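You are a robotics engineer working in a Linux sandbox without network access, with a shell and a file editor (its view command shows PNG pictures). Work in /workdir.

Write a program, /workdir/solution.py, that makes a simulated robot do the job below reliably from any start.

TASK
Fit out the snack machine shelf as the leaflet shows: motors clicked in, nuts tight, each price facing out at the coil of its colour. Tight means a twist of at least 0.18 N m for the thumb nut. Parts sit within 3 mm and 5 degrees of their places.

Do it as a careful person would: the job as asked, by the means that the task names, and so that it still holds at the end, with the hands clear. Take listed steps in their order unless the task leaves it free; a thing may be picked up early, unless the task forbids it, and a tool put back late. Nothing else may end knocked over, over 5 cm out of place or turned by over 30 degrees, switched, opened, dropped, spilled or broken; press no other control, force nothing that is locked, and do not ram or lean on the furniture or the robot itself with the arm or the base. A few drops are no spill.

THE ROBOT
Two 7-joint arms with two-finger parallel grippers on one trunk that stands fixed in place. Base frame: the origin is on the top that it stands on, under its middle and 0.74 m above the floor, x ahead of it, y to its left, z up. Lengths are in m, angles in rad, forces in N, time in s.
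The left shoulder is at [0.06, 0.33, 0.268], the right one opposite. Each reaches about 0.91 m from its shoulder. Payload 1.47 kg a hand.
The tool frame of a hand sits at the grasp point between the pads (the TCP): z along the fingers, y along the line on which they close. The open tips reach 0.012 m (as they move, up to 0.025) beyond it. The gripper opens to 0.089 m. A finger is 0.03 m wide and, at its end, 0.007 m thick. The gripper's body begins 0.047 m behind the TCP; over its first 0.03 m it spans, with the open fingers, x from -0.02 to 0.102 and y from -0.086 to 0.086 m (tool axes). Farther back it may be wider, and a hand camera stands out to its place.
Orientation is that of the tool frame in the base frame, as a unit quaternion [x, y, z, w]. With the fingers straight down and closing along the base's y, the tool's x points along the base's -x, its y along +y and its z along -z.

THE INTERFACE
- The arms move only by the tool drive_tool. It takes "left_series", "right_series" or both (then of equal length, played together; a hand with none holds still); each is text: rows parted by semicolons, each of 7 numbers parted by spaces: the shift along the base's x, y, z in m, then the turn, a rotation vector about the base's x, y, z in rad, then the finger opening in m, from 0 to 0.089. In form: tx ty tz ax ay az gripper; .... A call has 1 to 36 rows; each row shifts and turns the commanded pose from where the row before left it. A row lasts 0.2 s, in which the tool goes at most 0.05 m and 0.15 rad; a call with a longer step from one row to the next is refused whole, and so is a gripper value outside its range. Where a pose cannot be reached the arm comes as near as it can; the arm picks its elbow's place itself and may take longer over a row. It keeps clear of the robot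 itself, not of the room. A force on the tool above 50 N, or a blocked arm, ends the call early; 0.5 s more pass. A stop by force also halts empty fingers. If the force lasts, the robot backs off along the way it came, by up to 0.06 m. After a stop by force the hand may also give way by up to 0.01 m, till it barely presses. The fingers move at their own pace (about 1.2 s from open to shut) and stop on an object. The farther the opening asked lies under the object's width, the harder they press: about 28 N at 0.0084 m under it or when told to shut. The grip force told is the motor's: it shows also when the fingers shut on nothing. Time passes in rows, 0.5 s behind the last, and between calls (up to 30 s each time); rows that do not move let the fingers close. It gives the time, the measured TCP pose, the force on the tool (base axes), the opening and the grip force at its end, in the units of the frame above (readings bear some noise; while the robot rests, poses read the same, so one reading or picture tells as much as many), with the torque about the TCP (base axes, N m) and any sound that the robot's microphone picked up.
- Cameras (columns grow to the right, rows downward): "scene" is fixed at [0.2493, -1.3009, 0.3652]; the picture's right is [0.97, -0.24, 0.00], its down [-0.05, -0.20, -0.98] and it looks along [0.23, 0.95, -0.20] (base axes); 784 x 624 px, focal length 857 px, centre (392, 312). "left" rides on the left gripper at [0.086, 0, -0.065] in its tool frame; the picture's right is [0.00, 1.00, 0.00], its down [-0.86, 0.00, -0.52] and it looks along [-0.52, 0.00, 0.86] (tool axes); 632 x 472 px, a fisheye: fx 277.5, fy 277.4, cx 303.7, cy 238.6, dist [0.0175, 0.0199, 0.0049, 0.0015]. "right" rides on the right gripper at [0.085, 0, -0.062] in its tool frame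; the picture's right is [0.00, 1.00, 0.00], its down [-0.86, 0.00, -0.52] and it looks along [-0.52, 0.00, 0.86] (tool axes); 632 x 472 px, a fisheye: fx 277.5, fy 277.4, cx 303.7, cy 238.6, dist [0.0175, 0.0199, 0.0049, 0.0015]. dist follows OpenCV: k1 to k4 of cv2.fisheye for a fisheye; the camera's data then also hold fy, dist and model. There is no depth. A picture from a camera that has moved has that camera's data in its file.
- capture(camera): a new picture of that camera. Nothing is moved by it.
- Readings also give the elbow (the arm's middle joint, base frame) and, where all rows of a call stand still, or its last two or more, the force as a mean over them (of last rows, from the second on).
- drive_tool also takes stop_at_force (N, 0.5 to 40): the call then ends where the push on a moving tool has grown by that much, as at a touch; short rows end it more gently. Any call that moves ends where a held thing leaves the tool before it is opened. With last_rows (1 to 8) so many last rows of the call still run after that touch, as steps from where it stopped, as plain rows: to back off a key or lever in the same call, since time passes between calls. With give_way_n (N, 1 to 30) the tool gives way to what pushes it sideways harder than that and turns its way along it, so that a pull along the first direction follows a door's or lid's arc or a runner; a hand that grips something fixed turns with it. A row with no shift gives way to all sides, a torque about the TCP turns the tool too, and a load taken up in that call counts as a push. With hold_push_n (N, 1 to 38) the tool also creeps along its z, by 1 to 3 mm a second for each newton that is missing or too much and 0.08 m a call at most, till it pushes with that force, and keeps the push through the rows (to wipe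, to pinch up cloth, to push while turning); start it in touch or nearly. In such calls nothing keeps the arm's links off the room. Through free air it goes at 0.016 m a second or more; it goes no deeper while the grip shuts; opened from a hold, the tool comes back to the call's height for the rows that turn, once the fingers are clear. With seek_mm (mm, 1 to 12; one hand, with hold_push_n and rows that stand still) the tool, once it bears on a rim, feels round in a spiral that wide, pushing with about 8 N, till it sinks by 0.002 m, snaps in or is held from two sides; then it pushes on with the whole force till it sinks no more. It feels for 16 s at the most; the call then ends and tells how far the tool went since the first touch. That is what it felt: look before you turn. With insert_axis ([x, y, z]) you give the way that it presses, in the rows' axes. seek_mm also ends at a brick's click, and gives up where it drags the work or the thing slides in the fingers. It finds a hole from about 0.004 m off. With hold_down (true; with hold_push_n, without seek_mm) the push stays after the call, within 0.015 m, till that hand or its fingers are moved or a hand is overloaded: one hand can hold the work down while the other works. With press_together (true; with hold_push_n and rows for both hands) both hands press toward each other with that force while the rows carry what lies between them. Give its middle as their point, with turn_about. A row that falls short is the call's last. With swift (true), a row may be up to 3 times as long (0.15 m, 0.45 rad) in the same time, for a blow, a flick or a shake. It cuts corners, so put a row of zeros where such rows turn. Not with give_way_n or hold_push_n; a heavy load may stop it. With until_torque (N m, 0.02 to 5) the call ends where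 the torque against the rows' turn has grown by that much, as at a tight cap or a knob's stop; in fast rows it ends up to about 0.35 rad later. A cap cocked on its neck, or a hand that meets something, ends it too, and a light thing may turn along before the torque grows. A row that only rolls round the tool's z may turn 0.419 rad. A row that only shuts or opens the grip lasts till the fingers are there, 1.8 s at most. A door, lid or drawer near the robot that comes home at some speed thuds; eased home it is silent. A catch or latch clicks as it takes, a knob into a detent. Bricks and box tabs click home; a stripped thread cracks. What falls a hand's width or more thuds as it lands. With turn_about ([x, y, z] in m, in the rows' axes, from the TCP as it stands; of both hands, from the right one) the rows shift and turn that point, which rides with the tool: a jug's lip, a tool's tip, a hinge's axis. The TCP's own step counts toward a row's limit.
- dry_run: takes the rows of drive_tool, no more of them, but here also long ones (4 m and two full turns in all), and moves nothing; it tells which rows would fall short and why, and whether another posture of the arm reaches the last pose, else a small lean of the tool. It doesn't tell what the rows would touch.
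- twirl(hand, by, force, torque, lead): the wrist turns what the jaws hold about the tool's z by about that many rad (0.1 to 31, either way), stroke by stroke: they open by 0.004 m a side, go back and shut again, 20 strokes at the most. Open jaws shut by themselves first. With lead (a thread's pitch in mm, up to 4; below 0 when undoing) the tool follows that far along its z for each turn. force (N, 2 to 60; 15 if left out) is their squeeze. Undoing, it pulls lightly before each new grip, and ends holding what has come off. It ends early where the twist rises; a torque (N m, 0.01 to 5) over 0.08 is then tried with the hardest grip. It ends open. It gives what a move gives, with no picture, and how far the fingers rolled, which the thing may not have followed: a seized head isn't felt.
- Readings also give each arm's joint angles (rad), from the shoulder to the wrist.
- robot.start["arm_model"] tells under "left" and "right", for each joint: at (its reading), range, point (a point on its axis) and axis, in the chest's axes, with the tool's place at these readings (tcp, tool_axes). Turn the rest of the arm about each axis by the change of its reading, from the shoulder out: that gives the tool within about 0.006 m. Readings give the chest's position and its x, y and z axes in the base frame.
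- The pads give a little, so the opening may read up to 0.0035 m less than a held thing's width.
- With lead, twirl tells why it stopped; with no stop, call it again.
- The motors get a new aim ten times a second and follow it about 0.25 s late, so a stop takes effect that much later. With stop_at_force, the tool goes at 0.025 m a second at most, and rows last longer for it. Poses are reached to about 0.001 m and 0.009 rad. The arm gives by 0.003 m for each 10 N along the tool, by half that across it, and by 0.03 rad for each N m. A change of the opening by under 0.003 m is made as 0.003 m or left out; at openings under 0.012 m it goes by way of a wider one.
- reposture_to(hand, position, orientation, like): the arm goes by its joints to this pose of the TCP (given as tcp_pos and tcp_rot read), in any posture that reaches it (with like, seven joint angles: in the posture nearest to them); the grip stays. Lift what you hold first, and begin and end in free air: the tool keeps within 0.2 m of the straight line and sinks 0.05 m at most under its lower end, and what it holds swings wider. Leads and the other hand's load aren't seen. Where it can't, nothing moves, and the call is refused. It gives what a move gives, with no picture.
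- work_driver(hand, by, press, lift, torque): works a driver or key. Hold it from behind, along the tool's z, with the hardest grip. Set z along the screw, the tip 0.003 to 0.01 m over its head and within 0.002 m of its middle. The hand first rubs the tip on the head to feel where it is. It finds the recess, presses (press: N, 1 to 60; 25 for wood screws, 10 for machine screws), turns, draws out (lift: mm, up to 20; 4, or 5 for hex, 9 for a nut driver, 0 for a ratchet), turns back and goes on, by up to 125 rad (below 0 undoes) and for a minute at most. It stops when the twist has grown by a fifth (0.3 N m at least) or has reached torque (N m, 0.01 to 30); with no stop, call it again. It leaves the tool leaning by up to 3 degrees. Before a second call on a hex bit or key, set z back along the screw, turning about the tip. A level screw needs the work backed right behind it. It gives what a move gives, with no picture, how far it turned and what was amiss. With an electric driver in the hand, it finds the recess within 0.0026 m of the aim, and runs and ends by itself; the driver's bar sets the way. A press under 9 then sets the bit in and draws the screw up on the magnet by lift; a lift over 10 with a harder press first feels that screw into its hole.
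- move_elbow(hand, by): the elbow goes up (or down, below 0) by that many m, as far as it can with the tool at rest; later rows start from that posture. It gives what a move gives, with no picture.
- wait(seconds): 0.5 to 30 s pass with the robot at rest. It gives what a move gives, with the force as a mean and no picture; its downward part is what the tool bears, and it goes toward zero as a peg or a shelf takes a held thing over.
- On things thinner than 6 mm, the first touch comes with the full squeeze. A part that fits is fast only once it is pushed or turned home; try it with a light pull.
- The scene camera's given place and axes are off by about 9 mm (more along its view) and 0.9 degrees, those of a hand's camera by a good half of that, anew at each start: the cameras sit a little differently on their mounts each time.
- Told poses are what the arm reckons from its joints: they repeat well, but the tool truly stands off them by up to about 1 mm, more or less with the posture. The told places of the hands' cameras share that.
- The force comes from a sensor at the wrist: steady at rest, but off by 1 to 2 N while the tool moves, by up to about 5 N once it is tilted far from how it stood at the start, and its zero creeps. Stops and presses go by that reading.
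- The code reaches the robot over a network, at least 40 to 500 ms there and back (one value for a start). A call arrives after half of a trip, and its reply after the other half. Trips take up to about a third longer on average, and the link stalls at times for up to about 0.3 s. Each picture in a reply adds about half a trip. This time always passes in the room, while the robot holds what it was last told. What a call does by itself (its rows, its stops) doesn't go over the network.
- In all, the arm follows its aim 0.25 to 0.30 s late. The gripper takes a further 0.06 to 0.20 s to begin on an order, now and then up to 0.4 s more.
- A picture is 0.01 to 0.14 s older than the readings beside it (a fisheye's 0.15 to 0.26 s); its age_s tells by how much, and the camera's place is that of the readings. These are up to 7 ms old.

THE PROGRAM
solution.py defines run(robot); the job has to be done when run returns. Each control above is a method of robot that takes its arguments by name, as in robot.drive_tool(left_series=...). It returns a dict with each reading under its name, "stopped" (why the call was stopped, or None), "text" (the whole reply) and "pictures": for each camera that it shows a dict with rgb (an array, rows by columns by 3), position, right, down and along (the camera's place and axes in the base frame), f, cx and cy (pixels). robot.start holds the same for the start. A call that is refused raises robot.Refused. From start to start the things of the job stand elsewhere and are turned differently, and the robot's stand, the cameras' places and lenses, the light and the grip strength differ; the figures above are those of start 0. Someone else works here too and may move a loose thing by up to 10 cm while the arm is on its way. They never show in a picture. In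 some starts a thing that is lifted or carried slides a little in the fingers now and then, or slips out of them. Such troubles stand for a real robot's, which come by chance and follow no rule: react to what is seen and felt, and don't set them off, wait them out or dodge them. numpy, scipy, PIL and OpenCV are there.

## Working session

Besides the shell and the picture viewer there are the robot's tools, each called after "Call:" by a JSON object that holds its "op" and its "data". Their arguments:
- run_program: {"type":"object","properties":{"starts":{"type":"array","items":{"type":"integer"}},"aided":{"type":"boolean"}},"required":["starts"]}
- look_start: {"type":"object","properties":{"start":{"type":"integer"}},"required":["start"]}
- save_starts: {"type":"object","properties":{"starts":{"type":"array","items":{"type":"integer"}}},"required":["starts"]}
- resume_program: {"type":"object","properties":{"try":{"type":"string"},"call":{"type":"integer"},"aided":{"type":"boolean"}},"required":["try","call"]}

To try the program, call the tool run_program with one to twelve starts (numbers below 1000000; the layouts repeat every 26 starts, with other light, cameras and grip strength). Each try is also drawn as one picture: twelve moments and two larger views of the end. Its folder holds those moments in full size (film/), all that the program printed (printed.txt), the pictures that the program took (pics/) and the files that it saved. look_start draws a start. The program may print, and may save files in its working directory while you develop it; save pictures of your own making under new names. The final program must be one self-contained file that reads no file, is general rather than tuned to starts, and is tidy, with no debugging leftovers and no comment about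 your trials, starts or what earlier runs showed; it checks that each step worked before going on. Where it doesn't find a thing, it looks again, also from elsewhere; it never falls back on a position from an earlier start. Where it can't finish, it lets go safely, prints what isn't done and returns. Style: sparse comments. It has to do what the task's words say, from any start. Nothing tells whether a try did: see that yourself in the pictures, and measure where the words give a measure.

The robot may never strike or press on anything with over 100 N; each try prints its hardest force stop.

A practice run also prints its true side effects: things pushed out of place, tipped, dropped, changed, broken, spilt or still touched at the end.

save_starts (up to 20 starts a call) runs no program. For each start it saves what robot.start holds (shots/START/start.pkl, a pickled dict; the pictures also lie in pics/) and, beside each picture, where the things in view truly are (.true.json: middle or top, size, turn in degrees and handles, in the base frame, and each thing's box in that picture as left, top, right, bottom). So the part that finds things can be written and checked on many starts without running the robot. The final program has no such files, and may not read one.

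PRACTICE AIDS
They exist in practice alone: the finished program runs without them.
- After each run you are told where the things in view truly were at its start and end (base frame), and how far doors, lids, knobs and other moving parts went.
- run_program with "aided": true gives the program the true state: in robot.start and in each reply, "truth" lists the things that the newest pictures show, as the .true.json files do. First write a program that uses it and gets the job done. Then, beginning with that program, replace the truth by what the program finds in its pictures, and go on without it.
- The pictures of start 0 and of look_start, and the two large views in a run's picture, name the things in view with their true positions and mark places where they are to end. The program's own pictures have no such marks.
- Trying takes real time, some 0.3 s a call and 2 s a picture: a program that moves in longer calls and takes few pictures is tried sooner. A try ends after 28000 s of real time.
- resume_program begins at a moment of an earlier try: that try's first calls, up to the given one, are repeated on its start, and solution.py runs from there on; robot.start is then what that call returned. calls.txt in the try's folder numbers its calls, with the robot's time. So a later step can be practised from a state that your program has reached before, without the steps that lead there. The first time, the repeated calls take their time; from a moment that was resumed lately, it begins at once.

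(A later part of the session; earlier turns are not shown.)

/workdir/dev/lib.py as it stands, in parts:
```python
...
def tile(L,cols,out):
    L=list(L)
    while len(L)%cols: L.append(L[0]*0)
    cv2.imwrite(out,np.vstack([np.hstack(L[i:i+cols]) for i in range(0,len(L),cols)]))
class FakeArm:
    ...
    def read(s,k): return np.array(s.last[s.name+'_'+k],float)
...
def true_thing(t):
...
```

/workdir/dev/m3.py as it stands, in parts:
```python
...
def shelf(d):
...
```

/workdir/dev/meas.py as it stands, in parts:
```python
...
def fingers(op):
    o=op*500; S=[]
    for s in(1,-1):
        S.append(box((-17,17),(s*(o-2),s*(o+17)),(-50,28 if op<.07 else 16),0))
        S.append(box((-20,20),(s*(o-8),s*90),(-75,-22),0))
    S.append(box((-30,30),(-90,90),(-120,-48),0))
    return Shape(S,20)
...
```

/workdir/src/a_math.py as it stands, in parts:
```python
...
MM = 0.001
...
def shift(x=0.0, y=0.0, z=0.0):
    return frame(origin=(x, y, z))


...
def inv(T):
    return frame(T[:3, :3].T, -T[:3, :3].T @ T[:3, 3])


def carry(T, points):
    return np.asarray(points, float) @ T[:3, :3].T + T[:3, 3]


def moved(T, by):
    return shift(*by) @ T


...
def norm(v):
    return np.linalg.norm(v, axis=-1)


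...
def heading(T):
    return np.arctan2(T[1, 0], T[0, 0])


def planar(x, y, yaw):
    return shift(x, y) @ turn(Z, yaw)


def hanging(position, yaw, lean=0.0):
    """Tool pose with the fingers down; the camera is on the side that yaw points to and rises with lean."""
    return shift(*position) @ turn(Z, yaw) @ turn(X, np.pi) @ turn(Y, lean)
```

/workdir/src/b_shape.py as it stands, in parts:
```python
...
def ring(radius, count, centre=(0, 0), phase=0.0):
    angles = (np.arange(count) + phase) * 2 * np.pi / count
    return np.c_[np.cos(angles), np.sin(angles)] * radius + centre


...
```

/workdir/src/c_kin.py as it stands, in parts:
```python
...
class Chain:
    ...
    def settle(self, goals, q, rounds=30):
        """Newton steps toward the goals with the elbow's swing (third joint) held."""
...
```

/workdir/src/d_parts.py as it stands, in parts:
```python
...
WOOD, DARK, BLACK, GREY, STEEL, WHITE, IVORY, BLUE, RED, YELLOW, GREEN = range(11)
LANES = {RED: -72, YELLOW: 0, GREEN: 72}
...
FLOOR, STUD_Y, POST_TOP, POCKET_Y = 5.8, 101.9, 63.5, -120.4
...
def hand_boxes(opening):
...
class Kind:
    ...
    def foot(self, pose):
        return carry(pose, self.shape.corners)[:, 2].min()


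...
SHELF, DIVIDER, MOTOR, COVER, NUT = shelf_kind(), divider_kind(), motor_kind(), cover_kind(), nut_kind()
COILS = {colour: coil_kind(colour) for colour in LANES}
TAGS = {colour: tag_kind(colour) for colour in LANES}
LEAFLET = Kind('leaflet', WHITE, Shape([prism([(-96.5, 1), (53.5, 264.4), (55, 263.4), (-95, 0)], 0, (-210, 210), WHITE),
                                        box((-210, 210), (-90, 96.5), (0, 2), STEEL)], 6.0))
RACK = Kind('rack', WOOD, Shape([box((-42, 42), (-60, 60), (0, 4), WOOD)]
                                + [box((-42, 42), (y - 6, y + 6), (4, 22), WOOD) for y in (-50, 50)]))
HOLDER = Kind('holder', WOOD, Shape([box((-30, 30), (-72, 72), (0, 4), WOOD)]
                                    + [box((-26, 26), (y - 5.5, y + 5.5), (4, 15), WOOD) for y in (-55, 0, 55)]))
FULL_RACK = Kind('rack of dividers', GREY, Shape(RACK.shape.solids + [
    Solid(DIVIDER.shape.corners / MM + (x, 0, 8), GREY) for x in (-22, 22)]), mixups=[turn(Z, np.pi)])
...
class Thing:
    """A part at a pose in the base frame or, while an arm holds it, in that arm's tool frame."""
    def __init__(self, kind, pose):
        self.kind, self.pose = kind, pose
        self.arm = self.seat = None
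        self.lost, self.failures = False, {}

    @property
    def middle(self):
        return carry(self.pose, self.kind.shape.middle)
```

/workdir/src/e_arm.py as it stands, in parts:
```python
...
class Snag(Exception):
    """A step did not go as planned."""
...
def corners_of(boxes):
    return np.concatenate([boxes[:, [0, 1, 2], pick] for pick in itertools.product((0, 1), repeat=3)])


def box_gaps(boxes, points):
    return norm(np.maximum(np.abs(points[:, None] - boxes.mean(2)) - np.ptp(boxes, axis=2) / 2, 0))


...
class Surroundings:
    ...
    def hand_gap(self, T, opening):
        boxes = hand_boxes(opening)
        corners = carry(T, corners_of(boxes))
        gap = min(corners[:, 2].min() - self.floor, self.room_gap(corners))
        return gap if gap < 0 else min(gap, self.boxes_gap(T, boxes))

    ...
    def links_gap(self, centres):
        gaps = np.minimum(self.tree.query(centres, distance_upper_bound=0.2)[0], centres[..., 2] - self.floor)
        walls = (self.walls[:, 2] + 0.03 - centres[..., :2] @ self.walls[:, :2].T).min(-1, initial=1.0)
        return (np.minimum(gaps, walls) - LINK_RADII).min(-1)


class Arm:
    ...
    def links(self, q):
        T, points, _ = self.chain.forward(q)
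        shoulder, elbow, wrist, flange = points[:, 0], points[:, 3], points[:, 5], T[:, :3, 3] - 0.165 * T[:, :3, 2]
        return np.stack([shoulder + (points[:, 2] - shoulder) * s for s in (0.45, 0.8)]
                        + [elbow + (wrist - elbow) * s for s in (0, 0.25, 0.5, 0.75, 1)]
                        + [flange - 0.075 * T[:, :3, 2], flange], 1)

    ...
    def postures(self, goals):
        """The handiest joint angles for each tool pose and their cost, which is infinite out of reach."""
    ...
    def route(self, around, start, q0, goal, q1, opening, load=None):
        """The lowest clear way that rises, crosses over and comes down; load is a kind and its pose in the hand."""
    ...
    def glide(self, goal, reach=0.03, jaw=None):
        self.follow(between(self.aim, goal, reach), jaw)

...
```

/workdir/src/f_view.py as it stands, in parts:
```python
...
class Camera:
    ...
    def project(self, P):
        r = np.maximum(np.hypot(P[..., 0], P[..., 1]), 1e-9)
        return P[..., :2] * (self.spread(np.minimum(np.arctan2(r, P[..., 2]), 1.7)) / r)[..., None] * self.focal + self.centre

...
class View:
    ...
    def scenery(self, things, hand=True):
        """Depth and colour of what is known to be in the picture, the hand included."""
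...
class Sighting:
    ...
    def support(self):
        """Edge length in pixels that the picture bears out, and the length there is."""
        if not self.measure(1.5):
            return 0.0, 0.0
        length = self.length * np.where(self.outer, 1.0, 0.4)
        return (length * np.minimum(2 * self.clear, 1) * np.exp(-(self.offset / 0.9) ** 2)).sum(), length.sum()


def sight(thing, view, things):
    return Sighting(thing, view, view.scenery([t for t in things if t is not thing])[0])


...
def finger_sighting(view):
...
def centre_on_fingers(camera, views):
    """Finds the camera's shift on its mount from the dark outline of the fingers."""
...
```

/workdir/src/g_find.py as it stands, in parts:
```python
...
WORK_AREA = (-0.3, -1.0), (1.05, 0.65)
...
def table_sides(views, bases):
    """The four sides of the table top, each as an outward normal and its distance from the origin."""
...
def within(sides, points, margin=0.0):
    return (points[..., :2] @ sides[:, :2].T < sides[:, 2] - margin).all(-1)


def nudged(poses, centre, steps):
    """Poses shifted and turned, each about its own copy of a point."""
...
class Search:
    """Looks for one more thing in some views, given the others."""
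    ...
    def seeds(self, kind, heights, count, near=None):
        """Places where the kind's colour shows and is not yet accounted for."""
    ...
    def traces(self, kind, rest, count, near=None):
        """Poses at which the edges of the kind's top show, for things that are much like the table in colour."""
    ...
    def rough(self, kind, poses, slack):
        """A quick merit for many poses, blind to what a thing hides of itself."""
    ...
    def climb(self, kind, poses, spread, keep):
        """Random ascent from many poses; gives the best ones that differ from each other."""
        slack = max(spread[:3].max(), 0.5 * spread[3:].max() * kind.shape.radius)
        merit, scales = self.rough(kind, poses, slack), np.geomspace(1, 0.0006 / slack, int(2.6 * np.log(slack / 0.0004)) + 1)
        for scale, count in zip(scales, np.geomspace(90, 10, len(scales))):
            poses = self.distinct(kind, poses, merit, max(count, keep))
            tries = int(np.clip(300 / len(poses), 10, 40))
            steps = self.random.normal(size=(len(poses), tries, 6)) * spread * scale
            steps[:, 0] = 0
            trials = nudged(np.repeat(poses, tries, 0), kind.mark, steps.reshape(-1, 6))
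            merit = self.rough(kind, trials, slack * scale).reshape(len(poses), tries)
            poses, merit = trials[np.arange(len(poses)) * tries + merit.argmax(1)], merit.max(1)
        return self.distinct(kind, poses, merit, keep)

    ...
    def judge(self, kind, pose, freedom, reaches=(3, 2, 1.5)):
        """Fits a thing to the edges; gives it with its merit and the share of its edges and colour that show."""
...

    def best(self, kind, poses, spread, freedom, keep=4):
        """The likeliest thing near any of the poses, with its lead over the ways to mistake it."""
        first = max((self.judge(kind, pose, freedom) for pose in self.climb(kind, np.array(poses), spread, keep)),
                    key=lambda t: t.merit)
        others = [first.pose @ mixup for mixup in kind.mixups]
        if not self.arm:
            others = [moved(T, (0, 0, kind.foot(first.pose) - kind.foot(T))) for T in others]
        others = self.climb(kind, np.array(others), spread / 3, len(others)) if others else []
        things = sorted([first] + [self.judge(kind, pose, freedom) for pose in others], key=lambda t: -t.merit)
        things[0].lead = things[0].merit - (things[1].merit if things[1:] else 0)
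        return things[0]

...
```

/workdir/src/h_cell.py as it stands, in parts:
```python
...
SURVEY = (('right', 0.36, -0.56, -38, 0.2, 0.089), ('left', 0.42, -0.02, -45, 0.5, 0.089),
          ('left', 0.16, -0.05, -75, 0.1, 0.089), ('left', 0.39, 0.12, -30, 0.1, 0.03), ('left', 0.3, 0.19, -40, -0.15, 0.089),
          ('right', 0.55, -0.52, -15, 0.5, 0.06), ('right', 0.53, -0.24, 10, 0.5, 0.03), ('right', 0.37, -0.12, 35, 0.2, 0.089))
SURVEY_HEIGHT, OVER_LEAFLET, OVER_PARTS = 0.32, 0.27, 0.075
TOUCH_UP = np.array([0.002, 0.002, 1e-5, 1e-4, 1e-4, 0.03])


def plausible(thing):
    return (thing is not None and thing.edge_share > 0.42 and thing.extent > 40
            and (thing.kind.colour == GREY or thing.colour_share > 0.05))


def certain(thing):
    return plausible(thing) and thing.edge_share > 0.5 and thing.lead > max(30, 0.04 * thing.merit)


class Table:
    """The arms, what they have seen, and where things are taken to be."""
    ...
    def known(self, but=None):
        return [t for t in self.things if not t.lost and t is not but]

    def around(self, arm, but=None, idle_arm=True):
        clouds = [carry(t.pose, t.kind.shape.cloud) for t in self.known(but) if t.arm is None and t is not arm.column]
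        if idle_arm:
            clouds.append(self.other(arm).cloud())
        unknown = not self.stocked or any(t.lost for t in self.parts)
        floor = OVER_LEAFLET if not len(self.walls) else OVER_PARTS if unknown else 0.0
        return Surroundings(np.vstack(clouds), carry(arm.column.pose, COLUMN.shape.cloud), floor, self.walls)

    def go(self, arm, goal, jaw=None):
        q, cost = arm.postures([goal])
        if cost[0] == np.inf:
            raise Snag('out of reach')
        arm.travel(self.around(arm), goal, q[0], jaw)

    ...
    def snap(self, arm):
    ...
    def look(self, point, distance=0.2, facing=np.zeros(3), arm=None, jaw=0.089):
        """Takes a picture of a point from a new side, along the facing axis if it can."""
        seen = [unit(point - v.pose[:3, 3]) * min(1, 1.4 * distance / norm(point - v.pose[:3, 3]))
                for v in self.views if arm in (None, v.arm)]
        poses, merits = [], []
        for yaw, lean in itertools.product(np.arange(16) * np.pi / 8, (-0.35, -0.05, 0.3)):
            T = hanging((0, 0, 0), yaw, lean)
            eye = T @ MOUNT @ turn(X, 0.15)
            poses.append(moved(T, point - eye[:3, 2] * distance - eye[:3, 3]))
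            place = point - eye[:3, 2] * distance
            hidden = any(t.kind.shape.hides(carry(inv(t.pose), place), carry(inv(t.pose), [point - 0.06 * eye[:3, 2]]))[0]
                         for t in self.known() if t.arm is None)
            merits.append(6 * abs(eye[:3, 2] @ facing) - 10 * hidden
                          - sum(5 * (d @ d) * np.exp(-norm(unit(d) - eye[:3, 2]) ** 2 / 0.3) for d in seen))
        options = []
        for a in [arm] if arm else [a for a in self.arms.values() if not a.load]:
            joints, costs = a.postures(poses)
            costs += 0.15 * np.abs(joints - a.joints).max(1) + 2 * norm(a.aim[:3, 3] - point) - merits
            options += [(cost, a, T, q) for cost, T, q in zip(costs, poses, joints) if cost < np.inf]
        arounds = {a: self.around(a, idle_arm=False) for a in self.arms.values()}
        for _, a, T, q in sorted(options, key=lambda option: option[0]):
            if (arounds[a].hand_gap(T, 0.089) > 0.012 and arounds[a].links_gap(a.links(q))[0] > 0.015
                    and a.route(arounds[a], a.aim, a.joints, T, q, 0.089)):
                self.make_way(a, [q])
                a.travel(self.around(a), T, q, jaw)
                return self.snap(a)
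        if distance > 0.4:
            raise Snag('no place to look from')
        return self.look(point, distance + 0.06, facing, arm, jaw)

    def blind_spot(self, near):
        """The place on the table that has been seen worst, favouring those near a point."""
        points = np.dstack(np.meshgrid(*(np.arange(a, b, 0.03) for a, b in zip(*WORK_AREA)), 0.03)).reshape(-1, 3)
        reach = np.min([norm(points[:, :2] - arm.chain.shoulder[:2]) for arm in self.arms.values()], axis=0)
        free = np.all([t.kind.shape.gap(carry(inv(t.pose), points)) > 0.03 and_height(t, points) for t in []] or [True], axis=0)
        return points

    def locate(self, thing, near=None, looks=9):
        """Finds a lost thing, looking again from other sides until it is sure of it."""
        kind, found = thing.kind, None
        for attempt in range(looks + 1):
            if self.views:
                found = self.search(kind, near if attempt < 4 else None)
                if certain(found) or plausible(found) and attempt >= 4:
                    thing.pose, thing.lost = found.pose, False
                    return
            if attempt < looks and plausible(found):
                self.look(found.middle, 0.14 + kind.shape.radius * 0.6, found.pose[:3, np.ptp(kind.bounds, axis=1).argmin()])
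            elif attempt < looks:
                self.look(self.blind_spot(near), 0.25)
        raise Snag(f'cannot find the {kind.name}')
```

```bash
cd /workdir && export OMP_NUM_THREADS=1 && python3 - <<'E'
p='/workdir/src/h_cell.py'; s=open(p).read()
a=s.index("    def blind_spot")
s=s[:a]+'''    def blind_spot(self, near):
        """The place on the table that has been seen worst, favouring those near a point."""
        grid = np.dstack(np.meshgrid(*(np.arange(a, b, 0.03) for a, b in zip(*WORK_AREA)), 0.03))
        reach = np.min([norm(grid[..., :2] - arm.chain.shoulder[:2]) for arm in self.arms.values()], axis=0)
        need = within(self.sides, grid, 0.03) * (reach < 0.85) / (1 if near is None else 1 + (norm(grid - near) / 0.07) ** 3)
        for view in self.views:
            P = carry(inv(view.pose), grid)
            cells = view.camera.cells(view.camera.project(P))
            shown = 0.3 * ~view.camera.rim[cells] + 0.7 * (norm(P) < view.scenery(self.known())[0][cells])
            need = need * np.exp(-2 * shown * np.minimum(0.3 / norm(P), 1) ** 3)
        return grid.reshape(-1, 3)[cv2.GaussianBlur(need, (0, 0), 1.5).argmax()]

    def search(self, thing, near):
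        kind, search = thing.kind, Search(self.views, self.known(), self.sides)
        if not self.stocked:
            return search.lying(kind, [shift(0, 0, 5 * MM)] + kind.rests[1:] if kind in TAGS.values() else kind.rests)
        found = search.lying(kind, kind.rests, near, self.shelf, thing.haunts)
        tumbled = search.tumbled(kind, near, found)
        return tumbled if tumbled and (not found or tumbled.merit > found.merit + 0.15 * abs(found.merit) + 15) else found

    def locate(self, thing, near=None, looks=9):
        """Finds a lost thing, looking again from other sides until it is sure of it."""
        kind = thing.kind
        for attempt in range(looks + 1):
            found = self.search(thing, near if attempt < 5 else None) if self.views else None
            if certain(found) or plausible(found) and attempt >= 3:
                thing.pose, thing.lost, thing.tilted = found.pose, False, found.tilted
                return
            if attempt == looks:
                raise Snag(f'cannot find the {kind.name}')
            if plausible(found) or found and found.edge_share > 0.3 and attempt % 2:
                self.look(found.middle, 0.15 + 0.5 * kind.shape.radius, found.pose[:3, np.ptp(kind.bounds, axis=1).argmin()])
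            else:
                self.look(self.blind_spot(near), 0.22)

    def lose(self, thing, *views):
        thing.lost, thing.seat, self.views = True, None, list(views)

    def refit(self, thing, view):
        """Touches up the pose of a thing at rest from one view; tells whether it is still about there."""
        spread = TOUCH_UP + thing.tilted * np.array([0, 0, 0.001, 0.02, 0.02, 0])
        found = Search([view], self.known(thing), self.sides).near(thing.kind, [thing.pose], spread, spread / 5)
        if plausible(found):
            thing.pose = found.pose
        return plausible(found)

    def audit(self, view, but=None):
        """Marks the loose parts as lost that are not where this view should show them."""
        for thing in self.parts:
            if thing is not but and thing.seat is None and thing.arm is None and not thing.lost \\
                    and norm(thing.middle - view.pose[:3, 3]) < 0.3:
                found = Search([view], self.known(thing), self.sides).judge(thing.kind, thing.pose, TOUCH_UP / 3)
                if found.extent > 150 and found.edge_share < 0.25:
                    self.lose(thing, view)

    def gauge_load(self, view):
        """Measures how the held part sits in the fingers."""
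        thing = view.arm.load
        search = Search([view], self.known(thing), self.sides, view.arm)
        spread = SLIDING + (len(thing.kind.shape.wire) > 0) * np.array([0, 0, 0, 0.03, 0, 0.03])
        kept = search.judge(thing.kind, thing.pose, spread / 20)
        slid = search.near(thing.kind, [thing.pose], spread, spread / 10)
        thing.pose = (slid if slid.merit > kept.merit + 0.12 * abs(kept.merit) + 5 else kept).pose

    def gauge_shelf(self, view):
        for spread in (None, np.array([0.005, 0.005, 0, 0, 0, 0.03])):
            if spread is not None:
                self.shelf.pose = Search([view], self.known(self.shelf), self.sides).near(
                    SHELF, [self.shelf.pose], spread, TOUCH_UP).pose
            sighting = sight(self.shelf, view, self.known())
            fit([sighting], {self.shelf: TOUCH_UP / 3}, (4, 3, 2, 1.5), [view])
            borne, length = sighting.support()
            if borne > 0.33 * length:
                break
        for thing in self.parts:
            if thing.seat is not None:
                thing.pose = self.shelf.pose @ thing.seat

    def add(self, kind, pose=None):
        thing = Thing(kind, np.eye(4) if pose is None else pose)
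        if pose is None:
            self.locate(thing)
        self.things.append(thing)
        return thing

    def calibrate(self, reaches, views=()):
        """Fits the shelf and the cameras' mounts together; tells how much of the shelf's edges then shows."""
        sightings = [sight(self.shelf, view, self.known()) for view in self.views]
        fit(sightings + [finger_sighting(view) for view in self.views], {self.shelf: LYING}, reaches, views,
            [arm.camera for arm in self.arms.values()])
        borne, length = np.sum([s.support() for s in sightings], axis=0)
        return borne / (length + 1)

    def survey(self):
        for arm in self.arms.values():
            arm.glide(moved(arm.aim, (0, 0, max(SURVEY_HEIGHT - arm.aim[2, 3], 0))))
        for name, x, y, yaw, lean, jaw in SURVEY:
            self.go(self.arms[name], hanging((x, y, SURVEY_HEIGHT), np.radians(yaw), lean), jaw)
            self.snap(self.arms[name])

    def find_shelf(self):
        for attempt in range(4):
            for arm in self.arms.values():
                centre_on_fingers(arm.camera, [view for view in self.views if view.arm is arm])
            self.sides = table_sides(self.views, np.array([arm.chain.shoulder[:2] for arm in self.arms.values()]))
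            self.shelf = Search(self.views, self.known(), self.sides).lying(SHELF, SHELF.rests)
            if self.shelf and self.calibrate((6, 5, 4, 3, 2)) > 0.42:
                break
            self.look(self.shelf.middle if self.shelf and attempt % 2 == 0 else self.blind_spot(None), 0.4)
        else:
            raise Snag('cannot find the shelf')
        self.things.append(self.shelf)
        leaflet = self.add(LEAFLET)
        self.walls = np.delete(self.sides, (self.sides[:, :2] @ leaflet.pose[:2, 1]).argmin(), axis=0)
        for name, jaw in itertools.product(('right', 'left'), (0.089, 0.045, 0.014)):
            self.look(self.shelf.pose[:3, 3], 0.23, Z, self.arms[name], jaw)
        self.calibrate((4, 3, 2, 1.5, 1.5), self.views)
        for arm in self.arms.values():
            arm.camera.doubt = 0.0015

    def take_stock(self):
        self.parts = [self.add(kind) for kind in (*COILS.values(), MOTOR, MOTOR, MOTOR, *TAGS.values(), COVER, NUT, NUT)]
        tags = [t for t in self.parts if t.kind in TAGS.values()]
        self.add(HOLDER, planar(*np.median([t.middle[:2] for t in tags], axis=0), heading(tags[0].pose)))
        rack = self.add(FULL_RACK)
        rack.kind = RACK
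        self.parts += [self.add(DIVIDER, rack.pose @ shift(x * MM, 0, 8 * MM)) for x in (-22, 22)]
        for view in self.views:
            view.layers.clear()
        self.stocked = True
'''
s=s.replace("TOUCH_UP = np.array([0.002, 0.002, 1e-5, 1e-4, 1e-4, 0.03])\n","TOUCH_UP = np.array([0.002, 0.002, 1e-5, 1e-4, 1e-4, 0.03])\nSLIDING = np.array([0.003, 0.0004, 0.003, 0.005, 0.08, 0.005])\n").replace("if distance > 0.4:","if distance > 0.5:")
open(p,'w').write(s)
p='/workdir/src/d_parts.py'; s=open(p).read()
s=s.replace("        self.lost, self.failures = False, {}\n","        self.lost = self.tilted = False\n        self.haunts, self.failures = [], {}\n")
open(p,'w').write(s)
p='/workdir/src/g_find.py'; s=open(p).read()
a=s.index("    def best(")
s=s[:a]+'''    def near(self, kind, poses, spread, freedom, keep=3):
        """The likeliest thing near any of the poses."""
        things = [self.judge(kind, pose, freedom) for pose in [*self.climb(kind, np.array(poses), spread, keep), poses[0]]]
        return max(things, key=lambda t: t.merit)

    def best(self, kind, poses, spread, freedom):
        """The same, with its lead over the ways to mistake it."""
        first = self.near(kind, poses, spread, freedom, 4)
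        others = [moved(T, (0, 0, kind.foot(first.pose) - kind.foot(T))) for T in first.pose @ np.reshape(kind.mixups, (-1, 4, 4))]
        others = self.climb(kind, np.array(others), spread / 3, len(others)) if others else []
        things = sorted([first] + [self.judge(kind, pose, freedom) for pose in others], key=lambda t: -t.merit)
        things[0].lead = things[0].merit - (things[1].merit if things[1:] else 0)
        return things[0]

    def guesses(self, kind, rests, near, lifts=(0,)):
        if kind.colour == GREY:
            return [pose for rest in rests for lift in lifts for pose in self.traces(kind, moved(rest, lift * Z), 30, near)], 0.004, 0.03
        heights = np.unique(np.round([carry(rest, kind.mark)[2] + lift for rest in rests for lift in lifts], 2))
        step = np.clip(0.012 / kind.shape.radius, 0.12, 0.3)
        poses = [planar(*seed[:2], yaw) @ moved(rest, (*-mark[:2], min(lifts, key=lambda lift: abs(mark[2] + lift - seed[2]))))
                 for seed in self.seeds(kind, heights, 4, near) for yaw in np.arange(0, 2 * np.pi / len(kind.twins), step)
                 for rest in rests for mark in [carry(rest, kind.mark)]]
        return poses, 0.3 * kind.mark_size, 0.7 * step

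    def lying(self, kind, rests, near=None, shelf=None, haunts=()):
        """The likeliest thing of a kind that lies in one of the given ways, on the table or on the shelf."""
        poses, slack, swing = self.guesses(kind, rests, near)
        if shelf:
            poses = [moved(T, FLOOR * MM * Z * (np.abs(carry(inv(shelf.pose) @ T, kind.shape.middle)[:2]) < (0.11, 0.125)).all())
                     for T in poses]
        poses = [*haunts, *poses]
        return self.best(kind, poses, np.array([slack, slack, 0, 0, 0, swing]), LYING) if poses else None

    def tumbled(self, kind, near, lying):
        """The likeliest thing of a kind in any pose, as when it has fallen onto others."""
        poses, slack, swing = self.guesses(kind, kind.rests, near, (0.01, 0.03, 0.05))
        poses = np.repeat([*poses, *[lying.pose] * 20] if lying else poses, 4, axis=0)
        if not len(poses):
            return None
        poses = nudged(poses, kind.mark, self.random.normal(size=(len(poses), 6)) * (0, 0, 0.004, 0.3, 0.3, 0))
        found = self.best(kind, poses, np.array([slack, slack, slack, 0.15, 0.15, max(swing, 0.1)]), FREE)
        found.tilted = True
        return found if kind.foot(found.pose) > -0.003 else None
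'''
s=s.replace("        merit, scales = self.rough(kind, poses, slack), np.geomspace","        merit = np.concatenate([self.rough(kind, poses[i:i + 500], slack) for i in range(0, len(poses), 500)])\n        scales = np.geomspace")
open(p,'w').write(s)
E
cat > src/i_plan.py <<'E'


# ---------------------------------------------------------------- choosing how to move a part

class Hold:
    """An arm on a part in one pose: the grasp, the joint angles, the opening that clears it and what all that costs."""

    def __init__(self, arm, grasp, pose, q, cost):
        self.arm, self.grasp, self.pose, self.q, self.cost = arm, grasp, pose, q, cost
        self.gape = self.back = None

    @property
    def tool(self):
        return self.pose @ self.grasp.pose


def holds(arm, pairs):
    """Those pairs of a grasp and a part's pose that the arm reaches from above, the handiest first."""
    pairs = [(grasp, pose, cost) for grasp, pose, cost in pairs if (pose[2, :3] @ grasp.pose[:3, 2]) < -0.35]
    if not pairs:
        return []
    tools = np.array([pose @ grasp.pose for grasp, pose, _ in pairs])
    joints, strains = arm.postures(tools)
    found = [Hold(arm, grasp, pose, q, cost + strain + 3 * (1 + T[2, 2]))
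             for (grasp, pose, cost), T, q, strain in zip(pairs, tools, joints, strains) if strain < np.inf]
    return sorted(found, key=lambda hold: hold.cost)


def workable(hold, kind, around):
    """Whether the hand has room there and on its way in and out; sets the opening and adds what a tight fit costs."""
    arm, T, grasp = hold.arm, hold.tool, hold.grasp
    if around.hand_gap(T, grasp.width) < 0.0003 or around.links_gap(arm.links(hold.q))[0] < 0.01:
        return False
    own = carry(inv(grasp.pose), kind.shape.cloud)
    ways = [T, moved(T, 0.015 * Z)] + [T @ shift(0, 0, -back) for back in (0.012, 0.03, 0.055)]
    room, hold.gape = max((min(box_gaps(hand_boxes(gape), own).min(), 0.008, *(around.hand_gap(W, gape) for W in ways)), gape)
                          for gape in grasp.gapes)
    if room < 0.0007:
        return False
    backs = np.array([0.085, 0.065, 0.045])
    tools = np.array([T @ shift(0, 0, -back) for back in backs])
    joints, found = arm.chain.settle(tools, np.tile(hold.q, (3, 1)))
    found &= (arm.strain(joints) < np.inf) & np.array([around.hand_gap(W, 0.05) > 0.006 for W in tools])
    hold.back, hold.cost = backs[found.argmax()], hold.cost + 6 * np.exp(-room / 0.002) + found.argmax()
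    return found.any()


def first_workable(options, kind, arounds, count, tries=120):
    found = (hold for hold in options[:tries] if workable(hold, kind, arounds[hold.arm]))
    return sorted(itertools.islice(found, count), key=lambda hold: hold.cost)


class Planner:
    """Plans for one part, with everything else where it is now."""

    def __init__(self, table, thing):
        self.table, self.thing, self.kind = table, thing, thing.kind
        self.arounds = {arm: table.around(arm, thing, idle_arm=False) for arm in table.arms.values()}

    def picks(self, pose, grasps, count):
        return [hold for arm in self.arounds for hold in first_workable(
            holds(arm, [(g, pose, g.cost + self.thing.failures.get((arm, g), 0)) for g in grasps]), self.kind, self.arounds, count)]

    def puts(self, choices):
        """Holds for putting down, from pairs of a pick and a target with its extra cost."""
        found = []
        for arm in self.arounds:
            pairs = [(pick.grasp, target, pick.cost + extra) for pick, target, extra in choices if pick.arm is arm]
            found += holds(arm, pairs)
        picks = {(pick.arm, pick.grasp): pick for pick, _, _ in choices}
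        for put in found:
            put.pick = picks[put.arm, put.grasp]
            put.cost += 0.25 * np.abs(put.q - put.pick.q).max() + 3 * norm(put.tool[:3, 3] - put.pick.tool[:3, 3])
        return sorted(found, key=lambda hold: hold.cost)

    def direct(self, pose, seat, count=4):
        """The best way to take the part from a pose straight to its seat, if there is one."""
        picks = self.picks(pose, [g for g in self.kind.grasps if g.firm], 4 * count)
        puts = self.puts([(pick, seat @ twin, 0) for pick in picks for twin in self.kind.twins])
        return next(iter(first_workable(puts, self.kind, self.arounds, count)), None)

    def spots(self, near, count):
        """Free places on the table, each as the level pose of the part's middle, and how cramped they are."""
        random, table = np.random.default_rng(len(self.thing.failures)), self.table
        points = np.c_[near[:2] + random.normal(size=(3000, 2)) * random.choice((0.05, 0.15, 0.35), (3000, 1)), np.zeros(3000)]
        clutter = np.vstack([carry(t.pose, t.kind.shape.cloud) for t in table.known(self.thing) if t.arm is None])
        room = cKDTree(clutter[clutter[:, 2] < 0.15, :2]).query(points[:, :2])[0] - self.kind.shape.radius
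        free = np.flatnonzero((room > 0.012) & within(table.sides, points, self.kind.shape.radius + 0.05))[:count]
        return [(planar(*points[i, :2], random.uniform(0, 2 * np.pi)), 3 * np.exp(-room[i] / 0.025)) for i in free]

    def rest(self, picks, seat, worst=np.inf):
        """The best way to put the part down on the table, less than worst off its seated tilt or fit to go straight in."""
        rests = [(moved(rest, carry(rest, self.kind.shape.middle) * (-1, -1, 0)), tilt(rest, seat)) for rest in self.kind.rests]
        ways = [(pick, rest, off) for pick in picks for rest, off in rests
                if rest[2, :3] @ pick.grasp.pose[:3, 2] < -0.35 and (off < worst or off < 0.1)]
        ways = sorted(ways, key=lambda way: way[0].cost + 8 * way[2] + 3 * (1 + way[1][2, :3] @ way[0].grasp.pose[:3, 2]))
        ways = [way for way in ways if self.clears_table(way[0].grasp, way[1])][:14]
        spots = self.spots(picks[0].tool[:3, 3], 2600 // len(ways)) if ways else []
        puts = self.puts([(pick, spot @ rest, cramped + 8 * off) for pick, rest, off in ways for spot, cramped in spots])
        best = None
        for put in first_workable(puts, self.kind, self.arounds, 14, 400):
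            if best and put.cost > best.cost - 4:
                break
            onward = self.direct(put.pose, seat, 1)
            if onward or tilt(put.pose, seat) < worst:
                put.cost += onward.cost if onward else 14
                best = put if not best or put.cost < best.cost else best
        return best

    @staticmethod
    def clears_table(grasp, rest):
        return all(carry(rest @ grasp.pose, corners_of(hand_boxes(opening)))[:, 2].min() > 0.0003
                   for opening in (grasp.width, grasp.gapes[-1]))

    def next_move(self, seat):
        """A hold to put the part with, its pick beside it, and whether that puts it in its seat."""
        pose = self.thing.pose
        direct = self.direct(pose, seat)
        if direct and direct.cost < 16:
            return direct, True
        rest = self.rest(self.picks(pose, self.kind.grasps, 30), seat, tilt(pose, seat) - 0.2)
        return (direct, True) if direct and (not rest or direct.cost < rest.cost + 3) else (rest, False)


def tilt(A, B):
    return np.arccos(np.clip(A[2, :3] @ B[2, :3], -1, 1))
E
cat > dev/p1.py <<'E'
exec(open('/workdir/dev/lib.py').read())
SEATS=[(DIVIDER,(x,-19.3,FLOOR)) for x in(-36,36)]+[(MOTOR,(x,105.7,FLOOR)) for x in LANES.values()]+[(COILS[c],(x,64,6)) for c,x in LANES.items()]+[(COVER,(0,STUD_Y,POST_TOP))]+[(NUT,(x,STUD_Y,73)) for x in(-36,36)]+[(TAGS[c],(x,POCKET_Y,9.5)) for c,x in LANES.items()]
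class R:
    class Refused(Exception): pass
def layout(s):
    r=R(); r.start=pickle.load(open(f'/workdir/shots/{s}/start.pkl','rb')); tb=Table(r); T={}
    for c in('scene','left','right'):
        for t in json.load(open(f'/workdir/shots/{s}/pics/000_{c}.true.json'))['things']: T[t['name'],tuple(t['centre'])]=t
    th=[true_thing(t) for t in T.values()]; th=[t for t in th if t.kind not in(RACK,HOLDER)]
    dv=[t for t in th if t.kind is DIVIDER]; tg=[t for t in th if t.kind in TAGS.values()]
    tb.parts=[t for t in th if t.kind not in(SHELF,LEAFLET)]; tb.shelf=[t for t in th if t.kind is SHELF][0]; lf=[t for t in th if t.kind is LEAFLET][0]
    if dv: th.append(Thing(RACK,planar(*np.mean([t.pose[:2,3] for t in dv],0),heading(dv[0].pose))))
    th.append(Thing(HOLDER,planar(*np.median([t.middle[:2] for t in tg],0),heading(tg[0].pose))))
    tb.things+=th; tb.stocked=True; diag=abs(np.degrees(heading(lf.pose))+45)<20
    N=ring(1,4,phase=.5 if diag else 0); P=np.vstack([carry(t.pose,t.kind.hull)[:,:2] for t in th])
    tb.sides=np.c_[N,(.59,.3,.26,1.) if diag else(.79,.39,.06,.8)]; tb.sides[:,2]=np.maximum(tb.sides[:,2],(P@N.T).max(0)+.03); tb.walls=np.delete(tb.sides,2,0)
    return tb
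if __name__=='__main__':
  for s in range(int(sys.argv[1]),26,int(sys.argv[2])):
    tb=layout(s); out=[]; t0=time.time()
    for kind,p in SEATS:
        seat=tb.shelf.pose@shift(*np.array(p)*MM); C=[t for t in tb.parts if t.kind is kind and t.seat is None]
        if not C: continue
        t=min(C,key=lambda t:tilt(t.pose,seat)+norm(t.middle-seat[:3,3])); w=kind.name.split()[-1][:3]+':'
        for k in range(4):
            pl=Planner(tb,t); put,final=pl.next_move(seat)
            if put is None: w+='NONE'; t.pose=seat; break
            a=put.arm; hv=moved(put.tool,(kind.rise+.012 if final else .012)*Z); qh=a.chain.settle(hv[None],put.q[None])[0][0]
            ok=a.route(pl.arounds[a],put.pick.tool,put.pick.q,hv,qh,put.grasp.width,(kind,inv(put.grasp.pose)))
            w+='%s%.0f%s'%(a.name[0].upper() if final else a.name[0],put.cost,'' if ok else '!route'); t.pose=put.pose
            if final: break
        t.seat=1; out.append(w)
    print(s,'%.0fs'%(time.time()-t0),*out,flush=True)
E
(timeout 550 python3 dev/p1.py 0 4 > /tmp/o1 2>&1 &  timeout 550 python3 dev/p1.py 1 4 > /tmp/o2 2>&1; wait); cat /tmp/o1 /tmp/o2
```

```text
0 17s div:R2 div:R4!route mot:R4 mot:r7R4 mot:r10R4 coi:R1 coi:R2 coi:R6 cov:NONE nut:R2 nut:R1 tag:R2 tag:R1 tag:R1
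4 20s div:L3!route div:L4!route mot:r8R4 mot:NONE mot:r9R4 coi:L2!route coi:R2 coi:R6 cov:R5!route nut:R2 nut:R2 tag:R3 tag:R2 tag:R2
Traceback (most recent call last):
  File "/workdir/dev/p1.py", line 20, in <module>
    tb=layout(s); out=[]; t0=time.time()
  File "/workdir/dev/p1.py", line 11, in layout
    tb.parts=[t for t in th if t.kind not in(SHELF,LEAFLET)]; tb.shelf=[t for t in th if t.kind is SHELF][0]; lf=[t for t in th if t.kind is LEAFLET][0]
                                                                                                                 ~~~~~~~~~~~~~~~~~~~~~~~~~~~~~~~~~~~~^^^
IndexError: list index out of range
1 18s div:L2 div:L4 mot:r8R4 mot:r9L4 mot:NONE coi:R2 coi:L2 coi:R6 cov:R5 nut:R2 nut:R5!route tag:R2 tag:R3 tag:R3
5 16s div:R2 div:R3 mot:R4 mot:NONE mot:r9R5 coi:R1 coi:R2 coi:R6 cov:R5 nut:R2 nut:R2 tag:R1 tag:R1 tag:R1
Traceback (most recent call last):
  File "/workdir/dev/p1.py", line 20, in <module>
    tb=layout(s); out=[]; t0=time.time()
  File "/workdir/dev/p1.py", line 11, in layout
    tb.parts=[t for t in th if t.kind not in(SHELF,LEAFLET)]; tb.shelf=[t for t in th if t.kind is SHELF][0]; lf=[t for t in th if t.kind is LEAFLET][0]
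                                                                                                                 ~~~~~~~~~~~~~~~~~~~~~~~~~~~~~~~~~~~~^^^
IndexError: list index out of range
```

```bash
cd /workdir; ls; ls src dev runs; wc src/*.py; cat dev/build.sh
```

```text
__pycache__
dev
pics
runs
shots
solution.py
src
start0
v
dev:
base.py
build.sh
coilT.pkl
colours.pkl
e1.py
e2.py
e3.py
e4.py
e4r.py
e5r.py
kin0.py
lf.py
lf2.py
lib.py
m1.pkl
m1.py
m2.pkl
m2.py
m3.pkl
m3.py
m4.py
m5.py
m6.py
m7.py
m8.py
m9.py
meas.py
mont.py
ov.py
p1.py
pk.py
pr.sh
rect.py
s1.py
sc.py
t1.py
t2.py
t3.py
v1.py
v2.py
v3.py
v4.py
v5.py
v6.py
x0.py
x1.py
x2.py

runs:
002_start1
004_start1
005_start2
006_start8
007_start20
008_start20
009_start20
010_start20
011_start20
012_start20
013_start20
014_start0
014_start1
014_start18
015_start0
015_start10
015_start11
015_start12
015_start2
015_start3
015_start4
015_start5
015_start6
015_start7
015_start8
015_start9

src:
a_math.py
b_shape.py
c_kin.py
d_parts.py
e_arm.py
f_view.py
g_find.py
h_cell.py
i_plan.py
   74   199  1608 src/a_math.py
  100   636  5289 src/b_shape.py
   62   370  2876 src/c_kin.py
  206  1629 11261 src/d_parts.py
  219  1194 10690 src/e_arm.py
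  257  1527 13509 src/f_view.py
  284  2251 17479 src/g_find.py
  244  1537 13376 src/h_cell.py
  126   906  6939 src/i_plan.py
 1572 10249 83027 total
#!/bin/bash
cd /workdir; cat "$@" > solution.py; python3 -m py_compile solution.py
```

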